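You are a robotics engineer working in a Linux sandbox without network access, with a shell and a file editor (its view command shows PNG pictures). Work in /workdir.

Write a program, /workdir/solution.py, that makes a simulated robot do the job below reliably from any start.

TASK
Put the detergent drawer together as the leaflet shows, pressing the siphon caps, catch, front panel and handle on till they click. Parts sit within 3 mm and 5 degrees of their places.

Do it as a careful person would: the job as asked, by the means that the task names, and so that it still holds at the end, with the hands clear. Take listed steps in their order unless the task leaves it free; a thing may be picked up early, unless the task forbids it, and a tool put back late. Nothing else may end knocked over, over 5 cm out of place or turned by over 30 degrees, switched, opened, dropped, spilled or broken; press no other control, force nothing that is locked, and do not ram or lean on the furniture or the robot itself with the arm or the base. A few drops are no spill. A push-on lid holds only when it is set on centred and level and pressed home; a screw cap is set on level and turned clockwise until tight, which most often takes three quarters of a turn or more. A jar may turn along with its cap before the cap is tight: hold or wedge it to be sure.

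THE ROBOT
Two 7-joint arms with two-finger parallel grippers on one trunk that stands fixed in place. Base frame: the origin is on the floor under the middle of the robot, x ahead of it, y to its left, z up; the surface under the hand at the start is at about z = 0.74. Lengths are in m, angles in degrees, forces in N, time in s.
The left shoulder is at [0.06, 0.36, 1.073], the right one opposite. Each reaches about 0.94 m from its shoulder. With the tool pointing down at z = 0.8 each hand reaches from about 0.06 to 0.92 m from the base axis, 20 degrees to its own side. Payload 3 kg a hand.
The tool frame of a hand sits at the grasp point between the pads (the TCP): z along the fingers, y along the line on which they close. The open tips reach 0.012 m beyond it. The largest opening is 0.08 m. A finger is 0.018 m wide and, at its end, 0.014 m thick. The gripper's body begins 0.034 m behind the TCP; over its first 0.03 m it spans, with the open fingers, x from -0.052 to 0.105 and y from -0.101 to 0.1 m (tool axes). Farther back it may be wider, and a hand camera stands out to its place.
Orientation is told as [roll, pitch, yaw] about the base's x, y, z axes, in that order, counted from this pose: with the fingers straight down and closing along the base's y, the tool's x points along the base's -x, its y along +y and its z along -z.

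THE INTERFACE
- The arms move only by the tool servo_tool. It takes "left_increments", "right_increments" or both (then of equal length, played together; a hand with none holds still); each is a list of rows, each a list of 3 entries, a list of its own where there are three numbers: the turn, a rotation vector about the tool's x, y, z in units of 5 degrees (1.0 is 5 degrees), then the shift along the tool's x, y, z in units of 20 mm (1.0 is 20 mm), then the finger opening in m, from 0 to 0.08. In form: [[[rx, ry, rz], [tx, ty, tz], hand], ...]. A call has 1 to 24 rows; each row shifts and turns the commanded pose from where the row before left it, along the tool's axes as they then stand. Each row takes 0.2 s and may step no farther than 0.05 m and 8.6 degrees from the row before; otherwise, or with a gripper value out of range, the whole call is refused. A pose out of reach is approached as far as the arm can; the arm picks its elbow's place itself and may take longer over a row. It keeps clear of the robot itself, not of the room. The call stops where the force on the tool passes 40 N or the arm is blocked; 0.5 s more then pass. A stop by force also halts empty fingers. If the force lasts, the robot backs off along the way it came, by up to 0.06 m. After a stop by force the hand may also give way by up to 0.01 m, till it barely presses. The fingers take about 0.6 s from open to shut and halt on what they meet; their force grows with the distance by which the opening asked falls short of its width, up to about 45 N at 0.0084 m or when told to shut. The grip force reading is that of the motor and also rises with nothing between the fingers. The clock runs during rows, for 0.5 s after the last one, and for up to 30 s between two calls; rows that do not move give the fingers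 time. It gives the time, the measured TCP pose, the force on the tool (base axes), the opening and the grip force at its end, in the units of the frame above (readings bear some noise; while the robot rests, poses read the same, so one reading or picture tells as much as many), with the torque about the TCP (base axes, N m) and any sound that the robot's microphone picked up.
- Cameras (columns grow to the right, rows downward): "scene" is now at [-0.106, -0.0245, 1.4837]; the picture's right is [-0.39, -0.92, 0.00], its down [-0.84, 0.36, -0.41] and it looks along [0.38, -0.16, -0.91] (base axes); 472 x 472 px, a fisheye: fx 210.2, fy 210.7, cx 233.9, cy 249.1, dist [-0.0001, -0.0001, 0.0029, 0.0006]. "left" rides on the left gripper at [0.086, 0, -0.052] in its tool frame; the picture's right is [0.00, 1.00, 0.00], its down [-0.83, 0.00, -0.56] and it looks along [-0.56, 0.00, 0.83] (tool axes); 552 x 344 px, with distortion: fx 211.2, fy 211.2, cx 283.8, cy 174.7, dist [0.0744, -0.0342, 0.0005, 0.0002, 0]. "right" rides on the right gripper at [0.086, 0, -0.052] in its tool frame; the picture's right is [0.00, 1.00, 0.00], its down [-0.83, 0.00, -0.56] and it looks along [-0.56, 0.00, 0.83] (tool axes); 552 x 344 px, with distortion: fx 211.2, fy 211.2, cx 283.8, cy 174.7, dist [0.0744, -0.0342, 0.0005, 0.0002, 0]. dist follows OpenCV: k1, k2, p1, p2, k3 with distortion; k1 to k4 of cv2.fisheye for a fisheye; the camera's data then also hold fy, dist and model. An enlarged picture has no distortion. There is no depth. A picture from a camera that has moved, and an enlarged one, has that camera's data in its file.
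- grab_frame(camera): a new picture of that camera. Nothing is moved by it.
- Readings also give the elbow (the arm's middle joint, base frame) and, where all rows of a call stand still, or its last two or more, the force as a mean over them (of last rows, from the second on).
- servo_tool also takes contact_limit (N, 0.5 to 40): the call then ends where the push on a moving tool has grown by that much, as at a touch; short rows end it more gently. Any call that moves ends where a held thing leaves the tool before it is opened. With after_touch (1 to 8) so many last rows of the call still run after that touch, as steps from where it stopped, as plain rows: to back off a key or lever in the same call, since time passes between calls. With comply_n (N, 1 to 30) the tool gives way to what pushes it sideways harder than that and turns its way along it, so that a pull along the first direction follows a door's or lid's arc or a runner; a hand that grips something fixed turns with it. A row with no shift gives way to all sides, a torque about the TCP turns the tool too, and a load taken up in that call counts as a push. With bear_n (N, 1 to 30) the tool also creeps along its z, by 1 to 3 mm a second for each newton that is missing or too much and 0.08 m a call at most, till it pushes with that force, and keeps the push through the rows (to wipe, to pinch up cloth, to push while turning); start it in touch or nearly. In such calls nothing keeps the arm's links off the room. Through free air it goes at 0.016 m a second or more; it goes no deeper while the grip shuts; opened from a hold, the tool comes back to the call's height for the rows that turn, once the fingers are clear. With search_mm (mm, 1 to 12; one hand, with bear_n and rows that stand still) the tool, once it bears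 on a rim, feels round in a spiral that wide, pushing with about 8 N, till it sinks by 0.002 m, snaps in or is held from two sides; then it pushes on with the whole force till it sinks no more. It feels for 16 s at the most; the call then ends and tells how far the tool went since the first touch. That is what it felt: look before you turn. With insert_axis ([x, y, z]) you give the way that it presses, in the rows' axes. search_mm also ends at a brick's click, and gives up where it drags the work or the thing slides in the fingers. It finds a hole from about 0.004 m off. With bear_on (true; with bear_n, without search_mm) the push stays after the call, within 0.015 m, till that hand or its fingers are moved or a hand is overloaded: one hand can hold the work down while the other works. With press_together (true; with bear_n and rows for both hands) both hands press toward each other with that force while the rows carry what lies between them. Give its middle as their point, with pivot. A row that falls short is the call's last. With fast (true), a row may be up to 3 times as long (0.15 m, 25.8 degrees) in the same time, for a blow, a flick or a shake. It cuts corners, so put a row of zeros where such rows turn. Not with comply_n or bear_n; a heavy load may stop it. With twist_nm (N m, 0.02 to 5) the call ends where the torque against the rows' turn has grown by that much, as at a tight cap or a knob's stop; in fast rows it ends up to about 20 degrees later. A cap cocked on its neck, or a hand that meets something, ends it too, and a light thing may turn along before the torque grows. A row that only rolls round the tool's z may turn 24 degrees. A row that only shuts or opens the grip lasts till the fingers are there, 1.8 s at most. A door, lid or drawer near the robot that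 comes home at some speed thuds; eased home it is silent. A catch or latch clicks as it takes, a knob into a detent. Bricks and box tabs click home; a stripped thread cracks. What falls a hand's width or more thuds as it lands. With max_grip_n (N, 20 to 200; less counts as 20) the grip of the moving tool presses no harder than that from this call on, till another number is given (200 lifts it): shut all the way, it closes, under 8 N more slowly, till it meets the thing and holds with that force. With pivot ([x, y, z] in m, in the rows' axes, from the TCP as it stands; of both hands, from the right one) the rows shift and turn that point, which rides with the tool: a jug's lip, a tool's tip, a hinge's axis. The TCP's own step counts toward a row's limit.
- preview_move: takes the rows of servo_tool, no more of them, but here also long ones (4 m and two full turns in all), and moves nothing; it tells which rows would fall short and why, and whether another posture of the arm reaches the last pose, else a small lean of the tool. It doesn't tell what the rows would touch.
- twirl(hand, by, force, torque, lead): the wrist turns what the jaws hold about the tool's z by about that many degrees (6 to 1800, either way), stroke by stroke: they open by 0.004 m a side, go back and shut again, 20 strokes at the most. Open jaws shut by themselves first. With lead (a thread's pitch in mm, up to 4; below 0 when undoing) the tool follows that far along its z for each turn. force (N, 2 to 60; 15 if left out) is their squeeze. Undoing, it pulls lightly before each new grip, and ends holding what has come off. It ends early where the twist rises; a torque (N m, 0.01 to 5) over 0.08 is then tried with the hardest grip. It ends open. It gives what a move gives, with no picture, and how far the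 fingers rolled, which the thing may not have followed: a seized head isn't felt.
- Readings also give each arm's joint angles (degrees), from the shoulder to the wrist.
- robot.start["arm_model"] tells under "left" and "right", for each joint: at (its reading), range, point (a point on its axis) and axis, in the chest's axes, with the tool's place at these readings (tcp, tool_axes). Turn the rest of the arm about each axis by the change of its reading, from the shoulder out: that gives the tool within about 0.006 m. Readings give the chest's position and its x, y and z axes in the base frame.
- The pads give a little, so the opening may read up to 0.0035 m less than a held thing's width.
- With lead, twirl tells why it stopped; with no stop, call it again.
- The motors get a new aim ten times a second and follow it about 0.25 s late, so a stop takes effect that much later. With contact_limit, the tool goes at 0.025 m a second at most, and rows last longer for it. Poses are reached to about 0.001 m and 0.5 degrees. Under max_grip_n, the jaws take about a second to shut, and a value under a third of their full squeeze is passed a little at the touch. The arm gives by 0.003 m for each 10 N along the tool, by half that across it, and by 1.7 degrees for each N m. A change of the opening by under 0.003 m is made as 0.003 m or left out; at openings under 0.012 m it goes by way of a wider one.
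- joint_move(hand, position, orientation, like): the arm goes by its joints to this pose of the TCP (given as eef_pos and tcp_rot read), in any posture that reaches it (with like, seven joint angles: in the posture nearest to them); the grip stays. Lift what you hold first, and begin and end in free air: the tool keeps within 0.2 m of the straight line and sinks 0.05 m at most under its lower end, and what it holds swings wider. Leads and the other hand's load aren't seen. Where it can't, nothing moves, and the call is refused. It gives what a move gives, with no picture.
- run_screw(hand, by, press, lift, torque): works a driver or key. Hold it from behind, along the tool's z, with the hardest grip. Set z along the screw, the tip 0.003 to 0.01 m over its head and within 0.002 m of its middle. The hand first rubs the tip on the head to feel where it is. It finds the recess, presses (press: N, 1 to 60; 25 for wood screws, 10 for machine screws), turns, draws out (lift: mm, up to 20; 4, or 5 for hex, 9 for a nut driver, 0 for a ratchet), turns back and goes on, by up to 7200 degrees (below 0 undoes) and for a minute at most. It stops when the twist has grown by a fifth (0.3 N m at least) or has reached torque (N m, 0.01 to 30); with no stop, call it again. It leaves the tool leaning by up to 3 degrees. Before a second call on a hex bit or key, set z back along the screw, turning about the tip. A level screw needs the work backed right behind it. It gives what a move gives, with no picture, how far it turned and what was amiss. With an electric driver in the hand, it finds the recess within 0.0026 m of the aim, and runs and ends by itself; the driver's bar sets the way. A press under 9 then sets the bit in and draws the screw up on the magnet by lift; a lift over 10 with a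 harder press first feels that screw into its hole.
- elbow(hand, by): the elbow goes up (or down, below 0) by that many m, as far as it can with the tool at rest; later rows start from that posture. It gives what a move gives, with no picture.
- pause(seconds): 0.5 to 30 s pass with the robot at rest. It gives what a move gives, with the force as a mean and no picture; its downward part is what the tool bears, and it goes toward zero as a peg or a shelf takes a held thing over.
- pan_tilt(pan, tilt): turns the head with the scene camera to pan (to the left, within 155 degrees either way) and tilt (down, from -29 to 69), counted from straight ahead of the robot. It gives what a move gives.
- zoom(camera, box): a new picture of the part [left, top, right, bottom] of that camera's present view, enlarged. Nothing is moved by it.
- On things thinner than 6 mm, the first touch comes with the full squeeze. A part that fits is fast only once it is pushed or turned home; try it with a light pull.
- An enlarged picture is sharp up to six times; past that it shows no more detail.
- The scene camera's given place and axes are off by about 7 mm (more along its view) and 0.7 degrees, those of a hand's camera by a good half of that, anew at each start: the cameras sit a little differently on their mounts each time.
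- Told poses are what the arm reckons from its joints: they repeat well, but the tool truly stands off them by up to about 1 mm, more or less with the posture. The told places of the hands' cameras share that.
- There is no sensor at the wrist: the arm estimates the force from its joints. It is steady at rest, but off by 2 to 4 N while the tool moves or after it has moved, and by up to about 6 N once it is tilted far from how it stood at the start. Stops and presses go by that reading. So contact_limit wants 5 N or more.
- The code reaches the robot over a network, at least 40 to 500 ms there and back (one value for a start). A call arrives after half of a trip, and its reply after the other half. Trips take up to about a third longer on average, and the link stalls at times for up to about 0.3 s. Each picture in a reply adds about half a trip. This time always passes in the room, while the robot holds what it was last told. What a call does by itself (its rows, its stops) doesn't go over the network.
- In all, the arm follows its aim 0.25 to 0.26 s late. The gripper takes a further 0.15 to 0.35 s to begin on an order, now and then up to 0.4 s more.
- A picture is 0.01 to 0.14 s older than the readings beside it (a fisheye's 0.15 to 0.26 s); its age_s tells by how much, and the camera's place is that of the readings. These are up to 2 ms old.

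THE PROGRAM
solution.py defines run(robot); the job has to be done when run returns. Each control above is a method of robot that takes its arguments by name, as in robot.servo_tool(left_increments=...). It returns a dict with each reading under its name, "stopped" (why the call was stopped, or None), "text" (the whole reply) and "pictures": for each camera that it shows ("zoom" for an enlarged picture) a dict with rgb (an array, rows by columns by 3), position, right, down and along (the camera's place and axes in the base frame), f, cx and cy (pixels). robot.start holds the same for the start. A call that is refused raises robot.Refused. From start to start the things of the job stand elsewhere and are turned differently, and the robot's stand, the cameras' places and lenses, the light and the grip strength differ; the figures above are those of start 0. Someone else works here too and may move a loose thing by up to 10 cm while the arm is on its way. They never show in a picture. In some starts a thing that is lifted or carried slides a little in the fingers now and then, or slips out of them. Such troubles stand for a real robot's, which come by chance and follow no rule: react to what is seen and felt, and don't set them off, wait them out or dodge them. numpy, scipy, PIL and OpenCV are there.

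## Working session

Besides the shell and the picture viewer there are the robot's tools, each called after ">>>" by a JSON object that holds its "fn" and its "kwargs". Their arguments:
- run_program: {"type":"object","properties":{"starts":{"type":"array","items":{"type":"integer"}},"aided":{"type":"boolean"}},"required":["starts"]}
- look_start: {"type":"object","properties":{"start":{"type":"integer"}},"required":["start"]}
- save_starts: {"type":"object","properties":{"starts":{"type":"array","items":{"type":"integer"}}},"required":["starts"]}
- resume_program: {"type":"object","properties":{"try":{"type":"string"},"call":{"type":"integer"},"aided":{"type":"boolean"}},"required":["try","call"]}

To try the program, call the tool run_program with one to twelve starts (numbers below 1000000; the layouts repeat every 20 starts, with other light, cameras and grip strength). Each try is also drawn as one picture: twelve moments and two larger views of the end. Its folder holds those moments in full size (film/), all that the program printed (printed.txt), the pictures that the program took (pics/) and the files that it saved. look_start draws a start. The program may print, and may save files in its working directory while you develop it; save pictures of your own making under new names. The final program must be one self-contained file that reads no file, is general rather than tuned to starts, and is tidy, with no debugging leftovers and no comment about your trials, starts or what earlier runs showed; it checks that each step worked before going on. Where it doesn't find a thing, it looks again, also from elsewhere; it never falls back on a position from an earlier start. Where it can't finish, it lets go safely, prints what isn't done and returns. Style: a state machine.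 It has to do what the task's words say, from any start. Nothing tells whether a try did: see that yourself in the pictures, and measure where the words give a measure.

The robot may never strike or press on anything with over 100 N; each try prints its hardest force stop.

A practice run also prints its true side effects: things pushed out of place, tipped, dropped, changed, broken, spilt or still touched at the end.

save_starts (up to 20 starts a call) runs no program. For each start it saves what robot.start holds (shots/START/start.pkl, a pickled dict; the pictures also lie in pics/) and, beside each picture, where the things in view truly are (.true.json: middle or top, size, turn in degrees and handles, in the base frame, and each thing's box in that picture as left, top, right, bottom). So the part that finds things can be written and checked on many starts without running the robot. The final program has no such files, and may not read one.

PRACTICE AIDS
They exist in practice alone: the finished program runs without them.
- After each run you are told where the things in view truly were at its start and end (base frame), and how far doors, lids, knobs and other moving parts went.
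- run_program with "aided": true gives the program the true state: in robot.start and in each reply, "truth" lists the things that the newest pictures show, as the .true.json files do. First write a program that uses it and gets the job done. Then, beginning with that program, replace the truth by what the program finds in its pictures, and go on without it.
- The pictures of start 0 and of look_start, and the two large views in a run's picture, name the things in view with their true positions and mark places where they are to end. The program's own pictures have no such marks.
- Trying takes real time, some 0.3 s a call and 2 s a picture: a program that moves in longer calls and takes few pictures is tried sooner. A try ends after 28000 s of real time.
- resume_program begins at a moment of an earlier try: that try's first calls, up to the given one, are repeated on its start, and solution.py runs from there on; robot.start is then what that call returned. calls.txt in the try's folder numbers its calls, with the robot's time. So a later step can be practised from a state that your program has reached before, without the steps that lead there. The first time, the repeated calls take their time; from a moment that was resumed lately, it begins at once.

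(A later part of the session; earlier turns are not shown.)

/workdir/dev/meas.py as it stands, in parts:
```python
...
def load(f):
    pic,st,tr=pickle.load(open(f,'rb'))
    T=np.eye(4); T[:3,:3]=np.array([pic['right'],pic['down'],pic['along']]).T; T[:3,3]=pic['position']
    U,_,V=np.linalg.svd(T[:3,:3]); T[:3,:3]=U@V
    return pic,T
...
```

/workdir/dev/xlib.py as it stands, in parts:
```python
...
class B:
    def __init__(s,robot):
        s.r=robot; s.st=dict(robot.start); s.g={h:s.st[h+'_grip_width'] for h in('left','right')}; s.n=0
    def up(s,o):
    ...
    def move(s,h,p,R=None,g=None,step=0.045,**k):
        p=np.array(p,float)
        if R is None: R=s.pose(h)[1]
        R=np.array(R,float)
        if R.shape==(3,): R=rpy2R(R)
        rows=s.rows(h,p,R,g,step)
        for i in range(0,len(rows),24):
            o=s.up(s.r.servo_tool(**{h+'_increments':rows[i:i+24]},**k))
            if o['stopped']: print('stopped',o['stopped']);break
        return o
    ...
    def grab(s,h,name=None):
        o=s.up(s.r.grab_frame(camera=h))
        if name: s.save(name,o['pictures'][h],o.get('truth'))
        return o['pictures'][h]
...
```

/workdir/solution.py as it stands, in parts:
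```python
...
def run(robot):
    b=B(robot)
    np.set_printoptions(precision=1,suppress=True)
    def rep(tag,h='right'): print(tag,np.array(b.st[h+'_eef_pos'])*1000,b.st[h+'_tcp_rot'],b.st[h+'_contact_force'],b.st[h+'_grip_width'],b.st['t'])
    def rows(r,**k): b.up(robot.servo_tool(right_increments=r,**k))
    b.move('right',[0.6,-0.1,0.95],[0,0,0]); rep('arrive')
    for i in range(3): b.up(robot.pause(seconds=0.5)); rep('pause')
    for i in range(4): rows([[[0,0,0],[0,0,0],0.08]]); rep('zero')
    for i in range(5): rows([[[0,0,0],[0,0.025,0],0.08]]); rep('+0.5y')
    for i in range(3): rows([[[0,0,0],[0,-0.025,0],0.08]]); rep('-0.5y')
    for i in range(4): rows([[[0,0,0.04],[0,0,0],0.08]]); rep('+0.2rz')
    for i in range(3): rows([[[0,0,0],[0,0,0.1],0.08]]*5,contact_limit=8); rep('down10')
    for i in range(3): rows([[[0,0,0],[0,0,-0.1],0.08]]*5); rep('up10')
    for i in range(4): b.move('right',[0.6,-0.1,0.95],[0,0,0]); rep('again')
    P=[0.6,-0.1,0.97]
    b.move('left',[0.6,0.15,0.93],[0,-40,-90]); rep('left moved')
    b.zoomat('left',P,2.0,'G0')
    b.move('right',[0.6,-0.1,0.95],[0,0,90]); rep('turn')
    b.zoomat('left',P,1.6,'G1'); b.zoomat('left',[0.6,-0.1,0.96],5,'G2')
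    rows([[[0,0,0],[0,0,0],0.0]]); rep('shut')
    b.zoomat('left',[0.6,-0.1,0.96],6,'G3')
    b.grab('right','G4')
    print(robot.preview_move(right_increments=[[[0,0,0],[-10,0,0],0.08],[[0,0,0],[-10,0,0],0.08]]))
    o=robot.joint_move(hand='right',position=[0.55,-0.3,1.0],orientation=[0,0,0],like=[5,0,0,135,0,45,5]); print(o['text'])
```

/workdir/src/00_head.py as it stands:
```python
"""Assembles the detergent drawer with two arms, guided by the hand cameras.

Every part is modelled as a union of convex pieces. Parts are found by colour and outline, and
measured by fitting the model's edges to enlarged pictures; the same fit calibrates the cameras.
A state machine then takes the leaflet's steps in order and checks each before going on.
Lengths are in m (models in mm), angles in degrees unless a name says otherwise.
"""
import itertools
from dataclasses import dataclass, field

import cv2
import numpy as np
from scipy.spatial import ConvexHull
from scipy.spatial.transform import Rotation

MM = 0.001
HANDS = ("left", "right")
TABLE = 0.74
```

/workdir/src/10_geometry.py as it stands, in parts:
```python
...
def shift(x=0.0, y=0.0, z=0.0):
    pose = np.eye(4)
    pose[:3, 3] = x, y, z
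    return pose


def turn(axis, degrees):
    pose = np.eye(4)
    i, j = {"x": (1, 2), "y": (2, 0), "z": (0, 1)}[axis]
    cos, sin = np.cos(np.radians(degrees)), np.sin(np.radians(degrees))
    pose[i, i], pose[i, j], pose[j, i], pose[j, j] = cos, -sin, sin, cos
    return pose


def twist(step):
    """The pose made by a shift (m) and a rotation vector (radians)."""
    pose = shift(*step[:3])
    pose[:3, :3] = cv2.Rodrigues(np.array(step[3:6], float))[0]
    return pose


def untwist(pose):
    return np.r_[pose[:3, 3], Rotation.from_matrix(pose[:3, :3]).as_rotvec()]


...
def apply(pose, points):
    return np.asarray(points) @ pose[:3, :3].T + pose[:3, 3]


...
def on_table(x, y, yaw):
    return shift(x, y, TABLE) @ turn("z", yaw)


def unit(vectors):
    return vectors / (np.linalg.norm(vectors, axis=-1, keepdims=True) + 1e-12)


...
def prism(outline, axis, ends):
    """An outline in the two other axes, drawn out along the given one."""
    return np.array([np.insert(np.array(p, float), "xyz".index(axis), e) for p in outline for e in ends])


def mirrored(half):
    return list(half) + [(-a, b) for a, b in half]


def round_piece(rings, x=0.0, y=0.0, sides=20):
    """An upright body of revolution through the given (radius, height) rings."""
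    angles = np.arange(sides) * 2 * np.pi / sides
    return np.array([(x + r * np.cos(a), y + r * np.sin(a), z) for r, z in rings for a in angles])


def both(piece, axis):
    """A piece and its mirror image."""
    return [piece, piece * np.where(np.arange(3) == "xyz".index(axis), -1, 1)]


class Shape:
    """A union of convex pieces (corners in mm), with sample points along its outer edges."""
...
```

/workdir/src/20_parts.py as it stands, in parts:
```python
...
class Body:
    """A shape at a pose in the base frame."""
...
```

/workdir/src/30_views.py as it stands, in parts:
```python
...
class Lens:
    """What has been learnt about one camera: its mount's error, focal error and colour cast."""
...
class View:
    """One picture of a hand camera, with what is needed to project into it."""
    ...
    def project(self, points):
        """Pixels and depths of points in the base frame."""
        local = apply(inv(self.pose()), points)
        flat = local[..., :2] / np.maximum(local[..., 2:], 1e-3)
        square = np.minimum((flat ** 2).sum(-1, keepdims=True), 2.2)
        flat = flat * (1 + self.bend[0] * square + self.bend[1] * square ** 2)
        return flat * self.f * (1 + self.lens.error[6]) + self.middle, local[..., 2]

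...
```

View /tmp/a.png

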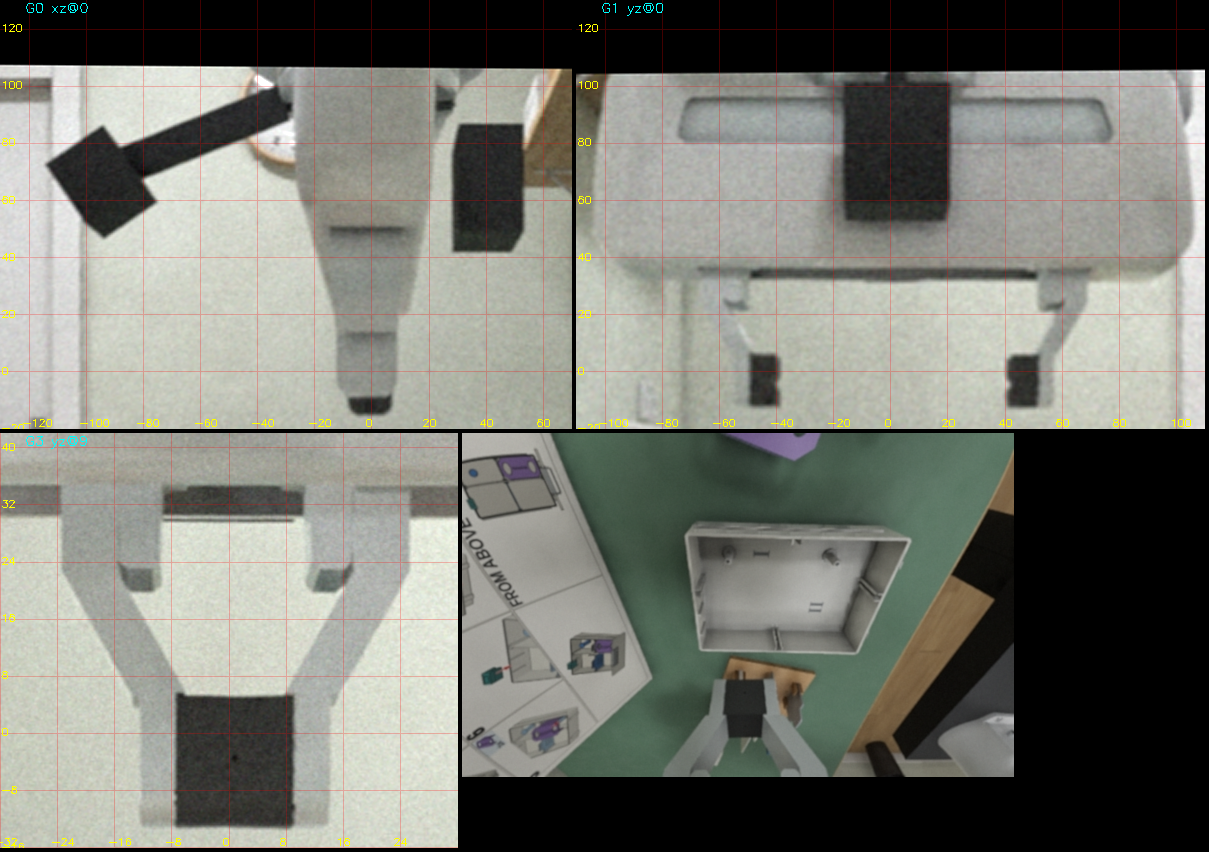

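```bash
cd /workdir
cat > src/40_arms.py <<'EOF'


# ---------------------------------------------------------------- the arms

DOWN = turn("y", 180)
CAMERA_IN_TOOL = np.array([0.086, 0.0, -0.052])
OPEN = 0.08
CRUISE = TABLE + 0.17


def tool_pose(position, yaw, pitch=0.0):
    return shift(*position) @ turn("z", yaw) @ DOWN @ turn("y", pitch)


@functools.cache
def hand_shape(opening_mm):
    """Fingers, gripper, camera and wrist in the tool frame."""
    g = opening_mm / 2
    tip = box((-9.5, 9.5), (g, g + 14), (-5, 12.3))
    shank = prism([(g + 6, -5), (g + 14, -5), (g + 25, -23), (g + 25, -34), (g + 10, -34), (g + 10, -20)], "x", (-10.5, 10.5))
    palm = prism(mirrored([(20, -34), (32, -70), (32, -105)]), "y", (-103, 103))
    camera = prism([(76, -60), (94, -46), (114, -72), (96, -87)], "y", (-21, 21))
    bracket = prism([(88, -66), (88, -80), (30, -102), (30, -86)], "y", (-10, 10))
    plug = box((-53, -28), (-22, 22), (-88, -41))
    wrist = round_piece([(48, -105), (48, -260)], sides=8)
    return Shape(both(tip, "y") + both(shank, "y") + [palm, camera, bracket, plug, wrist], step=8.0)


def hand_body(pose, opening):
    return Body(hand_shape(round(opening / MM)), pose)


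def clearance(body, others, limit=0.03):
    """About how far the body stays from the others, told up to the limit."""
    least, centre = limit, body.centre()
    for other in others:
        if np.linalg.norm(other.centre() - centre) - other.shape.radius - body.shape.radius < least:
            for a, b in ((body.shape, other.shape), (other.shape, body.shape)):
                relative = inv(other.pose) @ body.pose if a is body.shape else inv(body.pose) @ other.pose
                points = apply(relative, a.outline)
                points = points[((points > b.low - least) & (points < b.high + least)).all(1)]
                if len(points):
                    least = min(least, b.distance(points).min())
            if least < 0:
                break
    return least


class Arm:
    """One arm: its readings, its kinematics and its basic moves."""

    def __init__(self, rig, name):
        self.rig, self.name, self.lens = rig, name, Lens()
        self.side = 1 if name == "left" else -1
        model, chest = rig.readings["arm_model"][name], np.array(rig.readings["chest position"])
        self.axes, self.joint_points = unit(np.array(model["axis"])), np.array(model["point"]) + chest
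        self.rest, self.limits = np.radians(model["at"]), np.array(model["range"])
        self.rest_tool = shift(*(model["tcp"] + chest))
        self.rest_tool[:3, :3] = np.array(model["tool_axes"]).T
        self.shoulder = self.joint_points[0]
        self.parking = tool_pose((0.42, 0.5 * self.side, 1.05), 0)
        self.aim, self.opening = self.pose, OPEN

    def reading(self, what):
        return np.array(self.rig.readings[f"{self.name}_{what}"], float)

    @property
    def pose(self):
        pose = shift(*self.reading("eef_pos"))
        pose[:3, :3] = Rotation.from_euler("xyz", self.reading("tcp_rot"), degrees=True).as_matrix() @ DOWN[:3, :3]
        return pose

    @property
    def width(self):
        return float(self.reading("grip_width"))

    def hand(self):
        return hand_body(self.pose, self.width)

    def bearing(self, point):
        return np.degrees(np.arctan2(point[..., 1] - self.shoulder[1], point[..., 0] - self.shoulder[0]))

    def distance_to(self, point):
        return np.linalg.norm((np.asarray(point) - self.shoulder)[..., :2], axis=-1)

    def lean_and_yaw(self, poses):
        """Splits orientations into a lean (rotation vector) and a yaw counted the way the wrist can turn."""
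        along = poses[..., :3, 2]
        axis = np.stack([along[..., 1], -along[..., 0], 0 * along[..., 0]], -1)
        lean = unit(axis) * np.arccos(np.clip(-along[..., 2:], -1, 1))
        ahead = Rotation.from_rotvec(-lean).apply(-poses[..., :3, 0])
        lowest = self.bearing(poses[..., :3, 3]) - 45 * self.side - 180
        return lean, (np.degrees(np.arctan2(ahead[..., 1], ahead[..., 0])) - lowest) % 360 + lowest

    def _chain(self, joints):
        rotation, position = np.tile(np.eye(3), (len(joints), 1, 1)), np.zeros((len(joints), 3))
        axes, points = [], []
        for axis, point, angle in zip(self.axes, self.joint_points, (joints - self.rest).T):
            axes.append(rotation @ axis)
            points.append(rotation @ point + position)
            cross = np.cross(np.eye(3), axis)
            angle = angle[:, None, None]
            rotation = rotation @ (np.eye(3) + np.sin(angle) * cross + (1 - np.cos(angle)) * (cross @ cross))
            position = points[-1] - rotation @ point
        tip = rotation @ self.rest_tool[:3, 3] + position
        return tip, rotation @ self.rest_tool[:3, :3], np.stack(axes, 1), np.stack(points, 1)

    def solve(self, poses):
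        """Joint angles with the elbow up for each pose, and a strain that grows toward the arm's limits."""
        poses = np.asarray(poses).reshape(-1, 4, 4)
        bearing = self.bearing(poses[:, :3, 3])
        joints = np.tile([0.0, 15, 0, 120, 0, 45, 0], (len(poses), 1))
        joints[:, 0], joints[:, 6] = -self.side * bearing, self.side * (self.lean_and_yaw(poses)[1] - bearing)
        joints, ease = np.radians(joints), np.array([1, 1, 0.1, 1, 1, 1, 1])
        low, high = np.radians(np.maximum(self.limits[:, 0], [-180, -180, -180, 30, -180, -180, -360])), np.radians(self.limits[:, 1])
        for _ in range(22):
            tip, rotation, axes, points = self._chain(joints)
            miss = np.c_[poses[:, :3, 3] - tip, 0.1 * np.cross(rotation, poses[:, :3, :3], axis=1).sum(2)]
            slope = np.concatenate([np.cross(axes, tip[:, None] - points), 0.2 * axes], 2) * ease[:, None]
            square = slope.transpose(0, 2, 1) @ slope + 2e-4 * np.eye(6)
            step = (slope @ np.linalg.solve(square, miss[..., None]))[..., 0] * ease
            joints = np.clip(joints + step / np.maximum(1, np.abs(step).max(1, keepdims=True) / 0.4), low, high)
        joints = np.degrees(joints)
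        easy = np.array([[-120, 120], [-60, 75], [-90, 90], [58, 155], [-85, 85], [18, 150], [-185, 95]])
        beyond = np.maximum(np.maximum(easy[:, 0] - joints, joints - easy[:, 1]), 0)
        strain = ((beyond / 12) ** 2).sum(1)
        return joints, np.where(np.linalg.norm(miss, axis=1) < 1.5 * MM, strain, np.inf)

    def links(self, joints):
        """Points along the upper arm, forearm and wrist at these joint angles."""
        tip, rotation, _, points = self._chain(np.radians(np.atleast_2d(joints)))
        elbow, wrist = points[:, 3], points[:, 5]
        line = [self.shoulder * 0.5 + elbow * 0.5] + [elbow * (1 - s) + wrist * s for s in (0, 0.33, 0.66, 1)]
        return np.stack(line + [tip - rotation[:, :, 2] * back for back in (0.2, 0.13)], 1)

    def between(self, start, goal, step=0.045, angle=8.0):
        """Poses from start to goal along a straight line, the goal included."""
        (lean_a, yaw_a), (lean_b, yaw_b) = self.lean_and_yaw(start), self.lean_and_yaw(goal)
        distance, direct = gap(start, goal)
        if direct < 10:
            yaw_b = yaw_a + (yaw_b - yaw_a + 180) % 360 - 180
        swing = np.hypot(yaw_b - yaw_a, np.degrees(np.linalg.norm(lean_b - lean_a))) * 1.05
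        count = max(1, int(np.ceil(max(distance / step, swing / angle))))
        return [twist(np.r_[start[:3, 3] + (goal - start)[:3, 3] * s, lean_a + (lean_b - lean_a) * s])
                @ turn("z", yaw_a + (yaw_b - yaw_a) * s) @ DOWN for s in np.arange(1, count + 1) / count]

    def play(self, poses, **options):
        """Sends the poses as rows. Returns why they were stopped, or None."""
        for first in range(0, len(poses), 24):
            rows = []
            for pose in poses[first:first + 24]:
                step = untwist(inv(self.aim) @ pose)
                rows.append([(np.degrees(step[3:]) / 5).tolist(), (step[:3] / 0.02).tolist(), float(self.opening)])
                self.aim = pose
            stopped = self.rig.call("servo_tool", **{f"{self.name}_increments": rows}, **options)["stopped"]
            distance, angle = gap(self.aim, self.pose)
            if not stopped and (distance > 0.012 or angle > 5):
                stopped = "fell short"
            if stopped:
                self.aim = self.pose
                return stopped
        return None

    def glide(self, *goals, step=0.045, settle=1, **options):
        poses = [self.aim]
        for goal in goals:
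            poses += self.between(poses[-1], goal, step)
        return self.play(poses[1:] + [poses[-1]] * settle, **options)

    def home_in(self, goal):
        """A short move that also makes up for the servo's small misses."""
        aim = goal
        for _ in range(4):
            self.glide(aim, step=0.01, settle=2)
            distance, angle = gap(goal, self.pose)
            if distance < 0.45 * MM and angle < 0.3:
                break
            aim = self.aim @ twist(0.6 * untwist(inv(self.pose) @ goal))

    def grip(self, opening):
        self.opening = float(np.clip(opening, 0, OPEN))
        self.play([self.aim] * 2)

    def tidy_posture(self, pose=None):
        """Goes by the joints to the easy posture for the pose, if the arm has drifted far from it."""
        pose = self.aim if pose is None else pose
        joints, strain = self.solve(pose)
        if np.isfinite(strain[0]) and np.abs(joints[0] - self.reading("joint angles")).max() > 25:
            angles = Rotation.from_matrix(pose[:3, :3] @ DOWN[:3, :3]).as_euler("xyz", degrees=True)
            try:
                self.rig.call("joint_move", hand=self.name, position=pose[:3, 3].tolist(),
                              orientation=angles.tolist(), like=joints[0].tolist())
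                self.aim = pose if gap(pose, self.pose)[0] < 3 * MM else self.pose
            except self.rig.robot.Refused:
                pass

    def look(self, points=None):
        """A new view: the whole picture, or enlarged so that it just holds the points."""
        hands = [arm.hand() for arm in self.rig.arms]
        if points is not None:
            whole = View(self.rig.robot.start["pictures"][self.name], self.lens)
            whole.told = self.pose @ self.rig.mounts[self.name] @ whole.told
            pixels = np.clip(whole.project(points)[0], 0, whole.size)
            size = whole.size * np.clip(((np.ptp(pixels, axis=0) + 6) / whole.size).max(), 1 / 6, 1)
            corner = np.clip((pixels.min(0) + pixels.max(0) - size) / 2, 0, whole.size - size)
            if size[0] < 0.92 * whole.size[0]:
                frame = np.round(np.r_[corner, corner + size]).astype(int).tolist()
                return View(self.rig.call("zoom", camera=self.name, box=frame)["pictures"]["zoom"], self.lens, hands)
        return View(self.rig.call("grab_frame", camera=self.name)["pictures"][self.name], self.lens, hands)


class Rig:
    """The robot: its latest readings, its two arms and the clicks that it has heard."""

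    def __init__(self, robot):
        self.robot, self.readings, self.clicks = robot, dict(robot.start), 0
        self.arms = [Arm(self, name) for name in HANDS]
        self.mounts = {arm.name: inv(arm.pose) for arm in self.arms}

    def call(self, control, **arguments):
        reply = getattr(self.robot, control)(**arguments)
        self.readings.update(reply)
        self.clicks += "click" in reply["text"].lower()
        return reply

    def other(self, arm):
        return self.arms[1 - self.arms.index(arm)]
EOF
sed -i 's/^import itertools/import functools\nimport itertools/' src/00_head.py
cat > dev/fake.py <<'EOF'
exec(open('/workdir/dev/core.py').read())
class FakeRobot:
    class Refused(Exception): pass
    def __init__(s,n): s.start=pickle.load(open(f'/workdir/shots/{n}/start.pkl','rb'))
def truth(n):
    out={}
    for c in('scene','left','right'):
        for t in json.load(open(f'/workdir/shots/{n}/pics/000_{c}.true.json'))['things']:
            out[(t['name'],tuple(t['centre']))]=t
    return list(out.values())
EOF
cat > /tmp/t.py <<'EOF'
exec(open('/workdir/dev/fake.py').read())
rig=Rig(FakeRobot(1)); L,R=rig.arms
print(L.solve(L.pose),L.reading('joint angles')); print(R.solve(R.pose),R.reading('joint angles'))
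for r in (0.25,0.3,0.35,0.4,0.5,0.6,0.7,0.74,0.76,0.78,0.79,0.8,0.82,0.84,0.86,0.88):
    print(r,*[R.solve(tool_pose((0.06+r,-0.36,0.77),y,p))[1][0].round(1) for y,p in((0,0),(0,-15),(0,-30),(0,-48),(0,30),(0,50),(90,40),(90,-45),(-90,0),(190,0))], R.solve(tool_pose((0.06+r,-0.36,0.77),0,0))[0][0])
t=time.time(); R.solve([tool_pose((0.6,-0.2,0.8),y,10) for y in range(300)]); print(time.time()-t)
t=time.time(); hand_shape(10); print(time.time()-t)
t=time.time(); print(clearance(hand_body(tool_pose((0.645,0.07,0.778),0),0.025),[Body(SHAPES['shell'],on_table(.6,0,0))]),time.time()-t)
t=time.time(); print(clearance(hand_body(tool_pose((0.645,0.07,0.778),0),0.025),[Body(SHAPES['shell'],on_table(.6,0,0))]),time.time()-t)
EOF
python3 /tmp/t.py
```

```text
(array([[ 14.76,  -4.46,  -0.  , 137.  ,  -0.01,  47.47,  14.76]]), array([0.])) [  9.1  -4.5   5.6 137.    0.6  47.5  14.3]
(array([[  3.67,  -4.89,   0.  , 125.51,   0.  ,  59.39,   3.67]]), array([0.])) [  1.2  -4.9   2.4 125.5   0.2  59.4   3.6]
0.25 inf inf inf inf 0.2 0.0 0.6 0.4 inf inf [  0.01   9.72  -0.   174.     0.02  -8.16  -0.  ]
0.3 4.6 inf inf inf 0.0 0.0 0.0 0.0 4.6 4.8 [  0.01  12.23  -0.   170.43   0.02  -2.65  -0.01]
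0.35 2.0 13.4 inf inf 0.0 0.0 0.0 0.0 2.0 2.2 [  0.    15.07  -0.   162.26  -0.02   2.68   0.02]
0.4 0.7 8.9 inf inf 0.0 0.0 0.0 0.0 0.7 0.9 [  0.    18.55   0.   153.72  -0.     7.74   0.01]
0.5 0.0 4.0 16.6 inf 0.0 0.0 0.0 0.0 0.0 0.2 [  0.    26.89   0.   135.36   0.    17.76   0.  ]
0.6 0.0 1.2 9.3 inf 0.0 1.0 0.0 0.0 0.0 0.2 [  0.    37.13   0.   114.39   0.    28.49   0.  ]
0.7 0.0 0.0 4.1 17.6 inf inf 0.0 0.0 0.0 0.2 [-0.   50.49 -0.   88.09  0.01 41.42 -0.  ]
0.74 0.0 0.0 2.4 13.9 inf inf 0.0 0.0 0.0 0.2 [-0.   57.73 -0.   74.16  0.01 48.11 -0.  ]
0.76 0.0 0.0 1.7 12.1 inf inf 0.1 0.5 0.0 0.2 [-0.   62.28 -0.   65.49  0.01 52.23 -0.  ]
0.78 0.1 0.0 1.1 10.4 inf inf 4.1 inf 0.1 0.3 [-0.   68.19 -0.   54.33  0.01 57.49 -0.  ]
0.79 0.9 0.0 0.9 9.6 inf inf inf inf 0.9 1.1 [-0.   72.33 -0.   46.57  0.01 61.1  -0.  ]
0.8 4.9 0.0 0.6 8.7 inf inf inf inf 5.0 5.2 [-0.   80.23 -0.   31.93  0.01 67.85 -0.  ]
0.82 inf 0.0 0.2 7.1 inf inf inf inf inf inf [-0.   87.9  -0.01 30.    0.01 74.08 -0.  ]
0.84 inf 1.7 0.0 5.4 inf inf inf inf inf inf [-0.   87.66 -0.01 30.    0.02 77.73 -0.  ]
0.86 inf inf 0.2 3.8 inf inf inf inf inf inf [-0.   95.91 -0.01 30.    0.02 84.23 -0.  ]
0.88 inf inf inf 3.0 inf inf inf inf inf inf [-0.   97.24 -0.01 30.    0.02 91.36  0.  ]
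0.02994561195373535
0.015374183654785156
0.0049999999999999906 0.01569509506225586
0.0049999999999999906 0.0007424354553222656
```

```bash
cd /workdir && ls -la . src dev && cat src/00_head.py src/10_geometry.py
```

```text
.:
total 44
drwxr-xr-x  8 agent agent 4096 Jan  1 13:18 .
drwxr-xr-x 22 root  root  4096 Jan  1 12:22 ..
drwxr-xr-x  2 agent agent 4096 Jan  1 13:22 dev
drwxr-xr-x  2 agent agent 4096 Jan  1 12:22 pics
drwxr-xr-x  7 agent agent 4096 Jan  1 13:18 runs
drwxr-xr-x 22 agent agent 4096 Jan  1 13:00 shots
-rw-r--r--  1 agent agent 4405 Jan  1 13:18 solution.py
drwxr-xr-x  2 agent agent 4096 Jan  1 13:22 src
drwxr-xr-x  3 agent agent 4096 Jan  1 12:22 start0

dev:
total 44
drwxr-xr-x 2 agent agent 4096 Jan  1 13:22 .
drwxr-xr-x 8 agent agent 4096 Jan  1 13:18 ..
-rw-r--r-- 1 agent agent 2821 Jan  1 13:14 cal0.py
-rw-r--r-- 1 agent agent  637 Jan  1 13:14 cal1.pkl
-rw-r--r-- 1 agent agent 1533 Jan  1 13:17 cal1.py
-rw-r--r-- 1 agent agent 2010 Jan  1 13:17 cal2.pkl
-rw-r--r-- 1 agent agent 1274 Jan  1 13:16 core.py
-rw-r--r-- 1 agent agent  414 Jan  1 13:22 fake.py
-rw-r--r-- 1 agent agent 2329 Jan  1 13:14 meas.py
-rw-r--r-- 1 agent agent  725 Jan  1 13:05 mont.py
-rw-r--r-- 1 agent agent 2866 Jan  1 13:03 xlib.py

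src:
total 56
drwxr-xr-x 2 agent agent  4096 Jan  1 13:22 .
drwxr-xr-x 8 agent agent  4096 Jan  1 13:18 ..
-rw-r--r-- 1 agent agent   683 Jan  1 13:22 00_head.py
-rw-r--r-- 1 agent agent  5515 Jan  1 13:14 10_geometry.py
-rw-r--r-- 1 agent agent  5062 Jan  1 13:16 20_parts.py
-rw-r--r-- 1 agent agent 12331 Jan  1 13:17 30_views.py
-rw-r--r-- 1 agent agent 11508 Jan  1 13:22 40_arms.py
"""Assembles the detergent drawer with two arms, guided by the hand cameras.

Every part is modelled as a union of convex pieces. Parts are found by colour and outline, and
measured by fitting the model's edges to enlarged pictures; the same fit calibrates the cameras.
A state machine then takes the leaflet's steps in order and checks each before going on.
Lengths are in m (models in mm), angles in degrees unless a name says otherwise.
"""
import functools
import itertools
from dataclasses import dataclass, field

import cv2
import numpy as np
from scipy.spatial import ConvexHull
from scipy.spatial.transform import Rotation

MM = 0.001
HANDS = ("left", "right")
TABLE = 0.74


# ---------------------------------------------------------------- poses and shapes

def shift(x=0.0, y=0.0, z=0.0):
    pose = np.eye(4)
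    pose[:3, 3] = x, y, z
    return pose


def turn(axis, degrees):
    pose = np.eye(4)
    i, j = {"x": (1, 2), "y": (2, 0), "z": (0, 1)}[axis]
    cos, sin = np.cos(np.radians(degrees)), np.sin(np.radians(degrees))
    pose[i, i], pose[i, j], pose[j, i], pose[j, j] = cos, -sin, sin, cos
    return pose


def twist(step):
    """The pose made by a shift (m) and a rotation vector (radians)."""
    pose = shift(*step[:3])
    pose[:3, :3] = cv2.Rodrigues(np.array(step[3:6], float))[0]
    return pose


def untwist(pose):
    return np.r_[pose[:3, 3], Rotation.from_matrix(pose[:3, :3]).as_rotvec()]


def inv(pose):
    back = np.eye(4)
    back[:3, :3] = pose[:3, :3].T
    back[:3, 3] = -pose[:3, :3].T @ pose[:3, 3]
    return back


def apply(pose, points):
    return np.asarray(points) @ pose[:3, :3].T + pose[:3, 3]


def gap(a, b):
    """Distance and angle between two poses."""
    cos = (np.trace(a[:3, :3].T @ b[:3, :3]) - 1) / 2
    return np.linalg.norm(a[:3, 3] - b[:3, 3]), np.degrees(np.arccos(np.clip(cos, -1, 1)))


def heading(pose):
    return np.degrees(np.arctan2(pose[1, 0], pose[0, 0]))


def on_table(x, y, yaw):
    return shift(x, y, TABLE) @ turn("z", yaw)


def unit(vectors):
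    return vectors / (np.linalg.norm(vectors, axis=-1, keepdims=True) + 1e-12)


def box(x, y, z):
    return np.array(list(itertools.product(x, y, z)), float)


def prism(outline, axis, ends):
    """An outline in the two other axes, drawn out along the given one."""
    return np.array([np.insert(np.array(p, float), "xyz".index(axis), e) for p in outline for e in ends])


def mirrored(half):
    return list(half) + [(-a, b) for a, b in half]


def round_piece(rings, x=0.0, y=0.0, sides=20):
    """An upright body of revolution through the given (radius, height) rings."""
    angles = np.arange(sides) * 2 * np.pi / sides
    return np.array([(x + r * np.cos(a), y + r * np.sin(a), z) for r, z in rings for a in angles])


def both(piece, axis):
    """A piece and its mirror image."""
    return [piece, piece * np.where(np.arange(3) == "xyz".index(axis), -1, 1)]


class Shape:
    """A union of convex pieces (corners in mm), with sample points along its outer edges."""

    def __init__(self, pieces, colour=None, step=2.0, unsure=()):
        self.colour = colour
        self.pieces = [np.asarray(p) * MM for p in list(pieces) + list(unsure)]
        hulls = [ConvexHull(p) for p in self.pieces]
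        planes = [np.unique(h.equations.round(7), axis=0) for h in hulls]
        self.planes = np.vstack(planes)
        self.first = np.cumsum([0] + [len(p) for p in planes[:-1]])
        self.corners = np.vstack(self.pieces)
        self.low, self.high = self.corners.min(0), self.corners.max(0)
        self.middle = (self.low + self.high) / 2
        self.radius = np.linalg.norm(self.corners - self.middle, axis=1).max()
        self.step = step * MM
        edges = np.vstack([self._edge_samples(h) for h in hulls[:len(pieces)]])
        self.outline = edges[:, :3]
        point, _, one, two = np.split(edges, 4, axis=1)
        outer = np.ones(len(edges), bool)
        for a, b in ((one, two), (two, one)):
            inward = unit(a * (a * b).sum(1, keepdims=True) - b)
            outer &= self.distance(point + (a + inward) * 0.1 * MM) > 0
            outer &= self.distance(point + (0.1 * b - 0.05 * a) * MM) > 0
        self.points, self.tangents, self.one, self.two = np.split(edges[outer], 4, axis=1)
        self.sharp = (self.one * self.two).sum(1) < 0.6

    def _edge_samples(self, hull):
        rows = []
        for i, (corners, neighbours) in enumerate(zip(hull.simplices, hull.neighbors)):
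            for k, j in enumerate(neighbours):
                one, two = hull.equations[i, :3], hull.equations[j, :3]
                if j > i and one @ two < 0.9995:
                    a, b = hull.points[np.delete(corners, k)]
                    count = max(1, round(np.linalg.norm(b - a) / self.step))
                    rows += [np.r_[a + (b - a) * (n + 0.5) / count, unit(b - a), one, two] for n in range(count)]
        return np.array(rows)

    def distance(self, points):
        """A lower bound of each point's distance from the shape; below zero inside it."""
        heights = points @ self.planes[:, :3].T + self.planes[:, 3]
        return np.maximum.reduceat(heights, self.first, axis=1).min(1)

    def hides(self, points, eye, margin=-0.15 * MM):
        """Whether the shape, grown by the margin, lies between the eye and each point."""
        hidden = np.zeros(len(points), bool)
        rays = unit(points - eye)
        toward = self.middle - eye
        near = np.linalg.norm(toward - rays * (rays @ toward)[:, None], axis=1) < self.radius + 2 * abs(margin)
        if near.any():
            planes = self.planes.astype(np.float32)
            here = points[near].astype(np.float32) @ planes[:, :3].T + (planes[:, 3] - np.float32(margin))
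            slope = (planes[:, :3] @ eye + planes[:, 3] - margin).astype(np.float32) - here
            slope[np.abs(slope) < 1e-9] = 1e-9
            crossing = -here / slope
            enter = np.maximum.reduceat(np.where(slope < 0, crossing, 0), self.first, axis=1)
            leave = np.minimum.reduceat(np.where(slope > 0, crossing, 1), self.first, axis=1)
            hidden[near] = (np.maximum(enter, 0) < np.minimum(leave, 1)).any(1)
        return hidden
```

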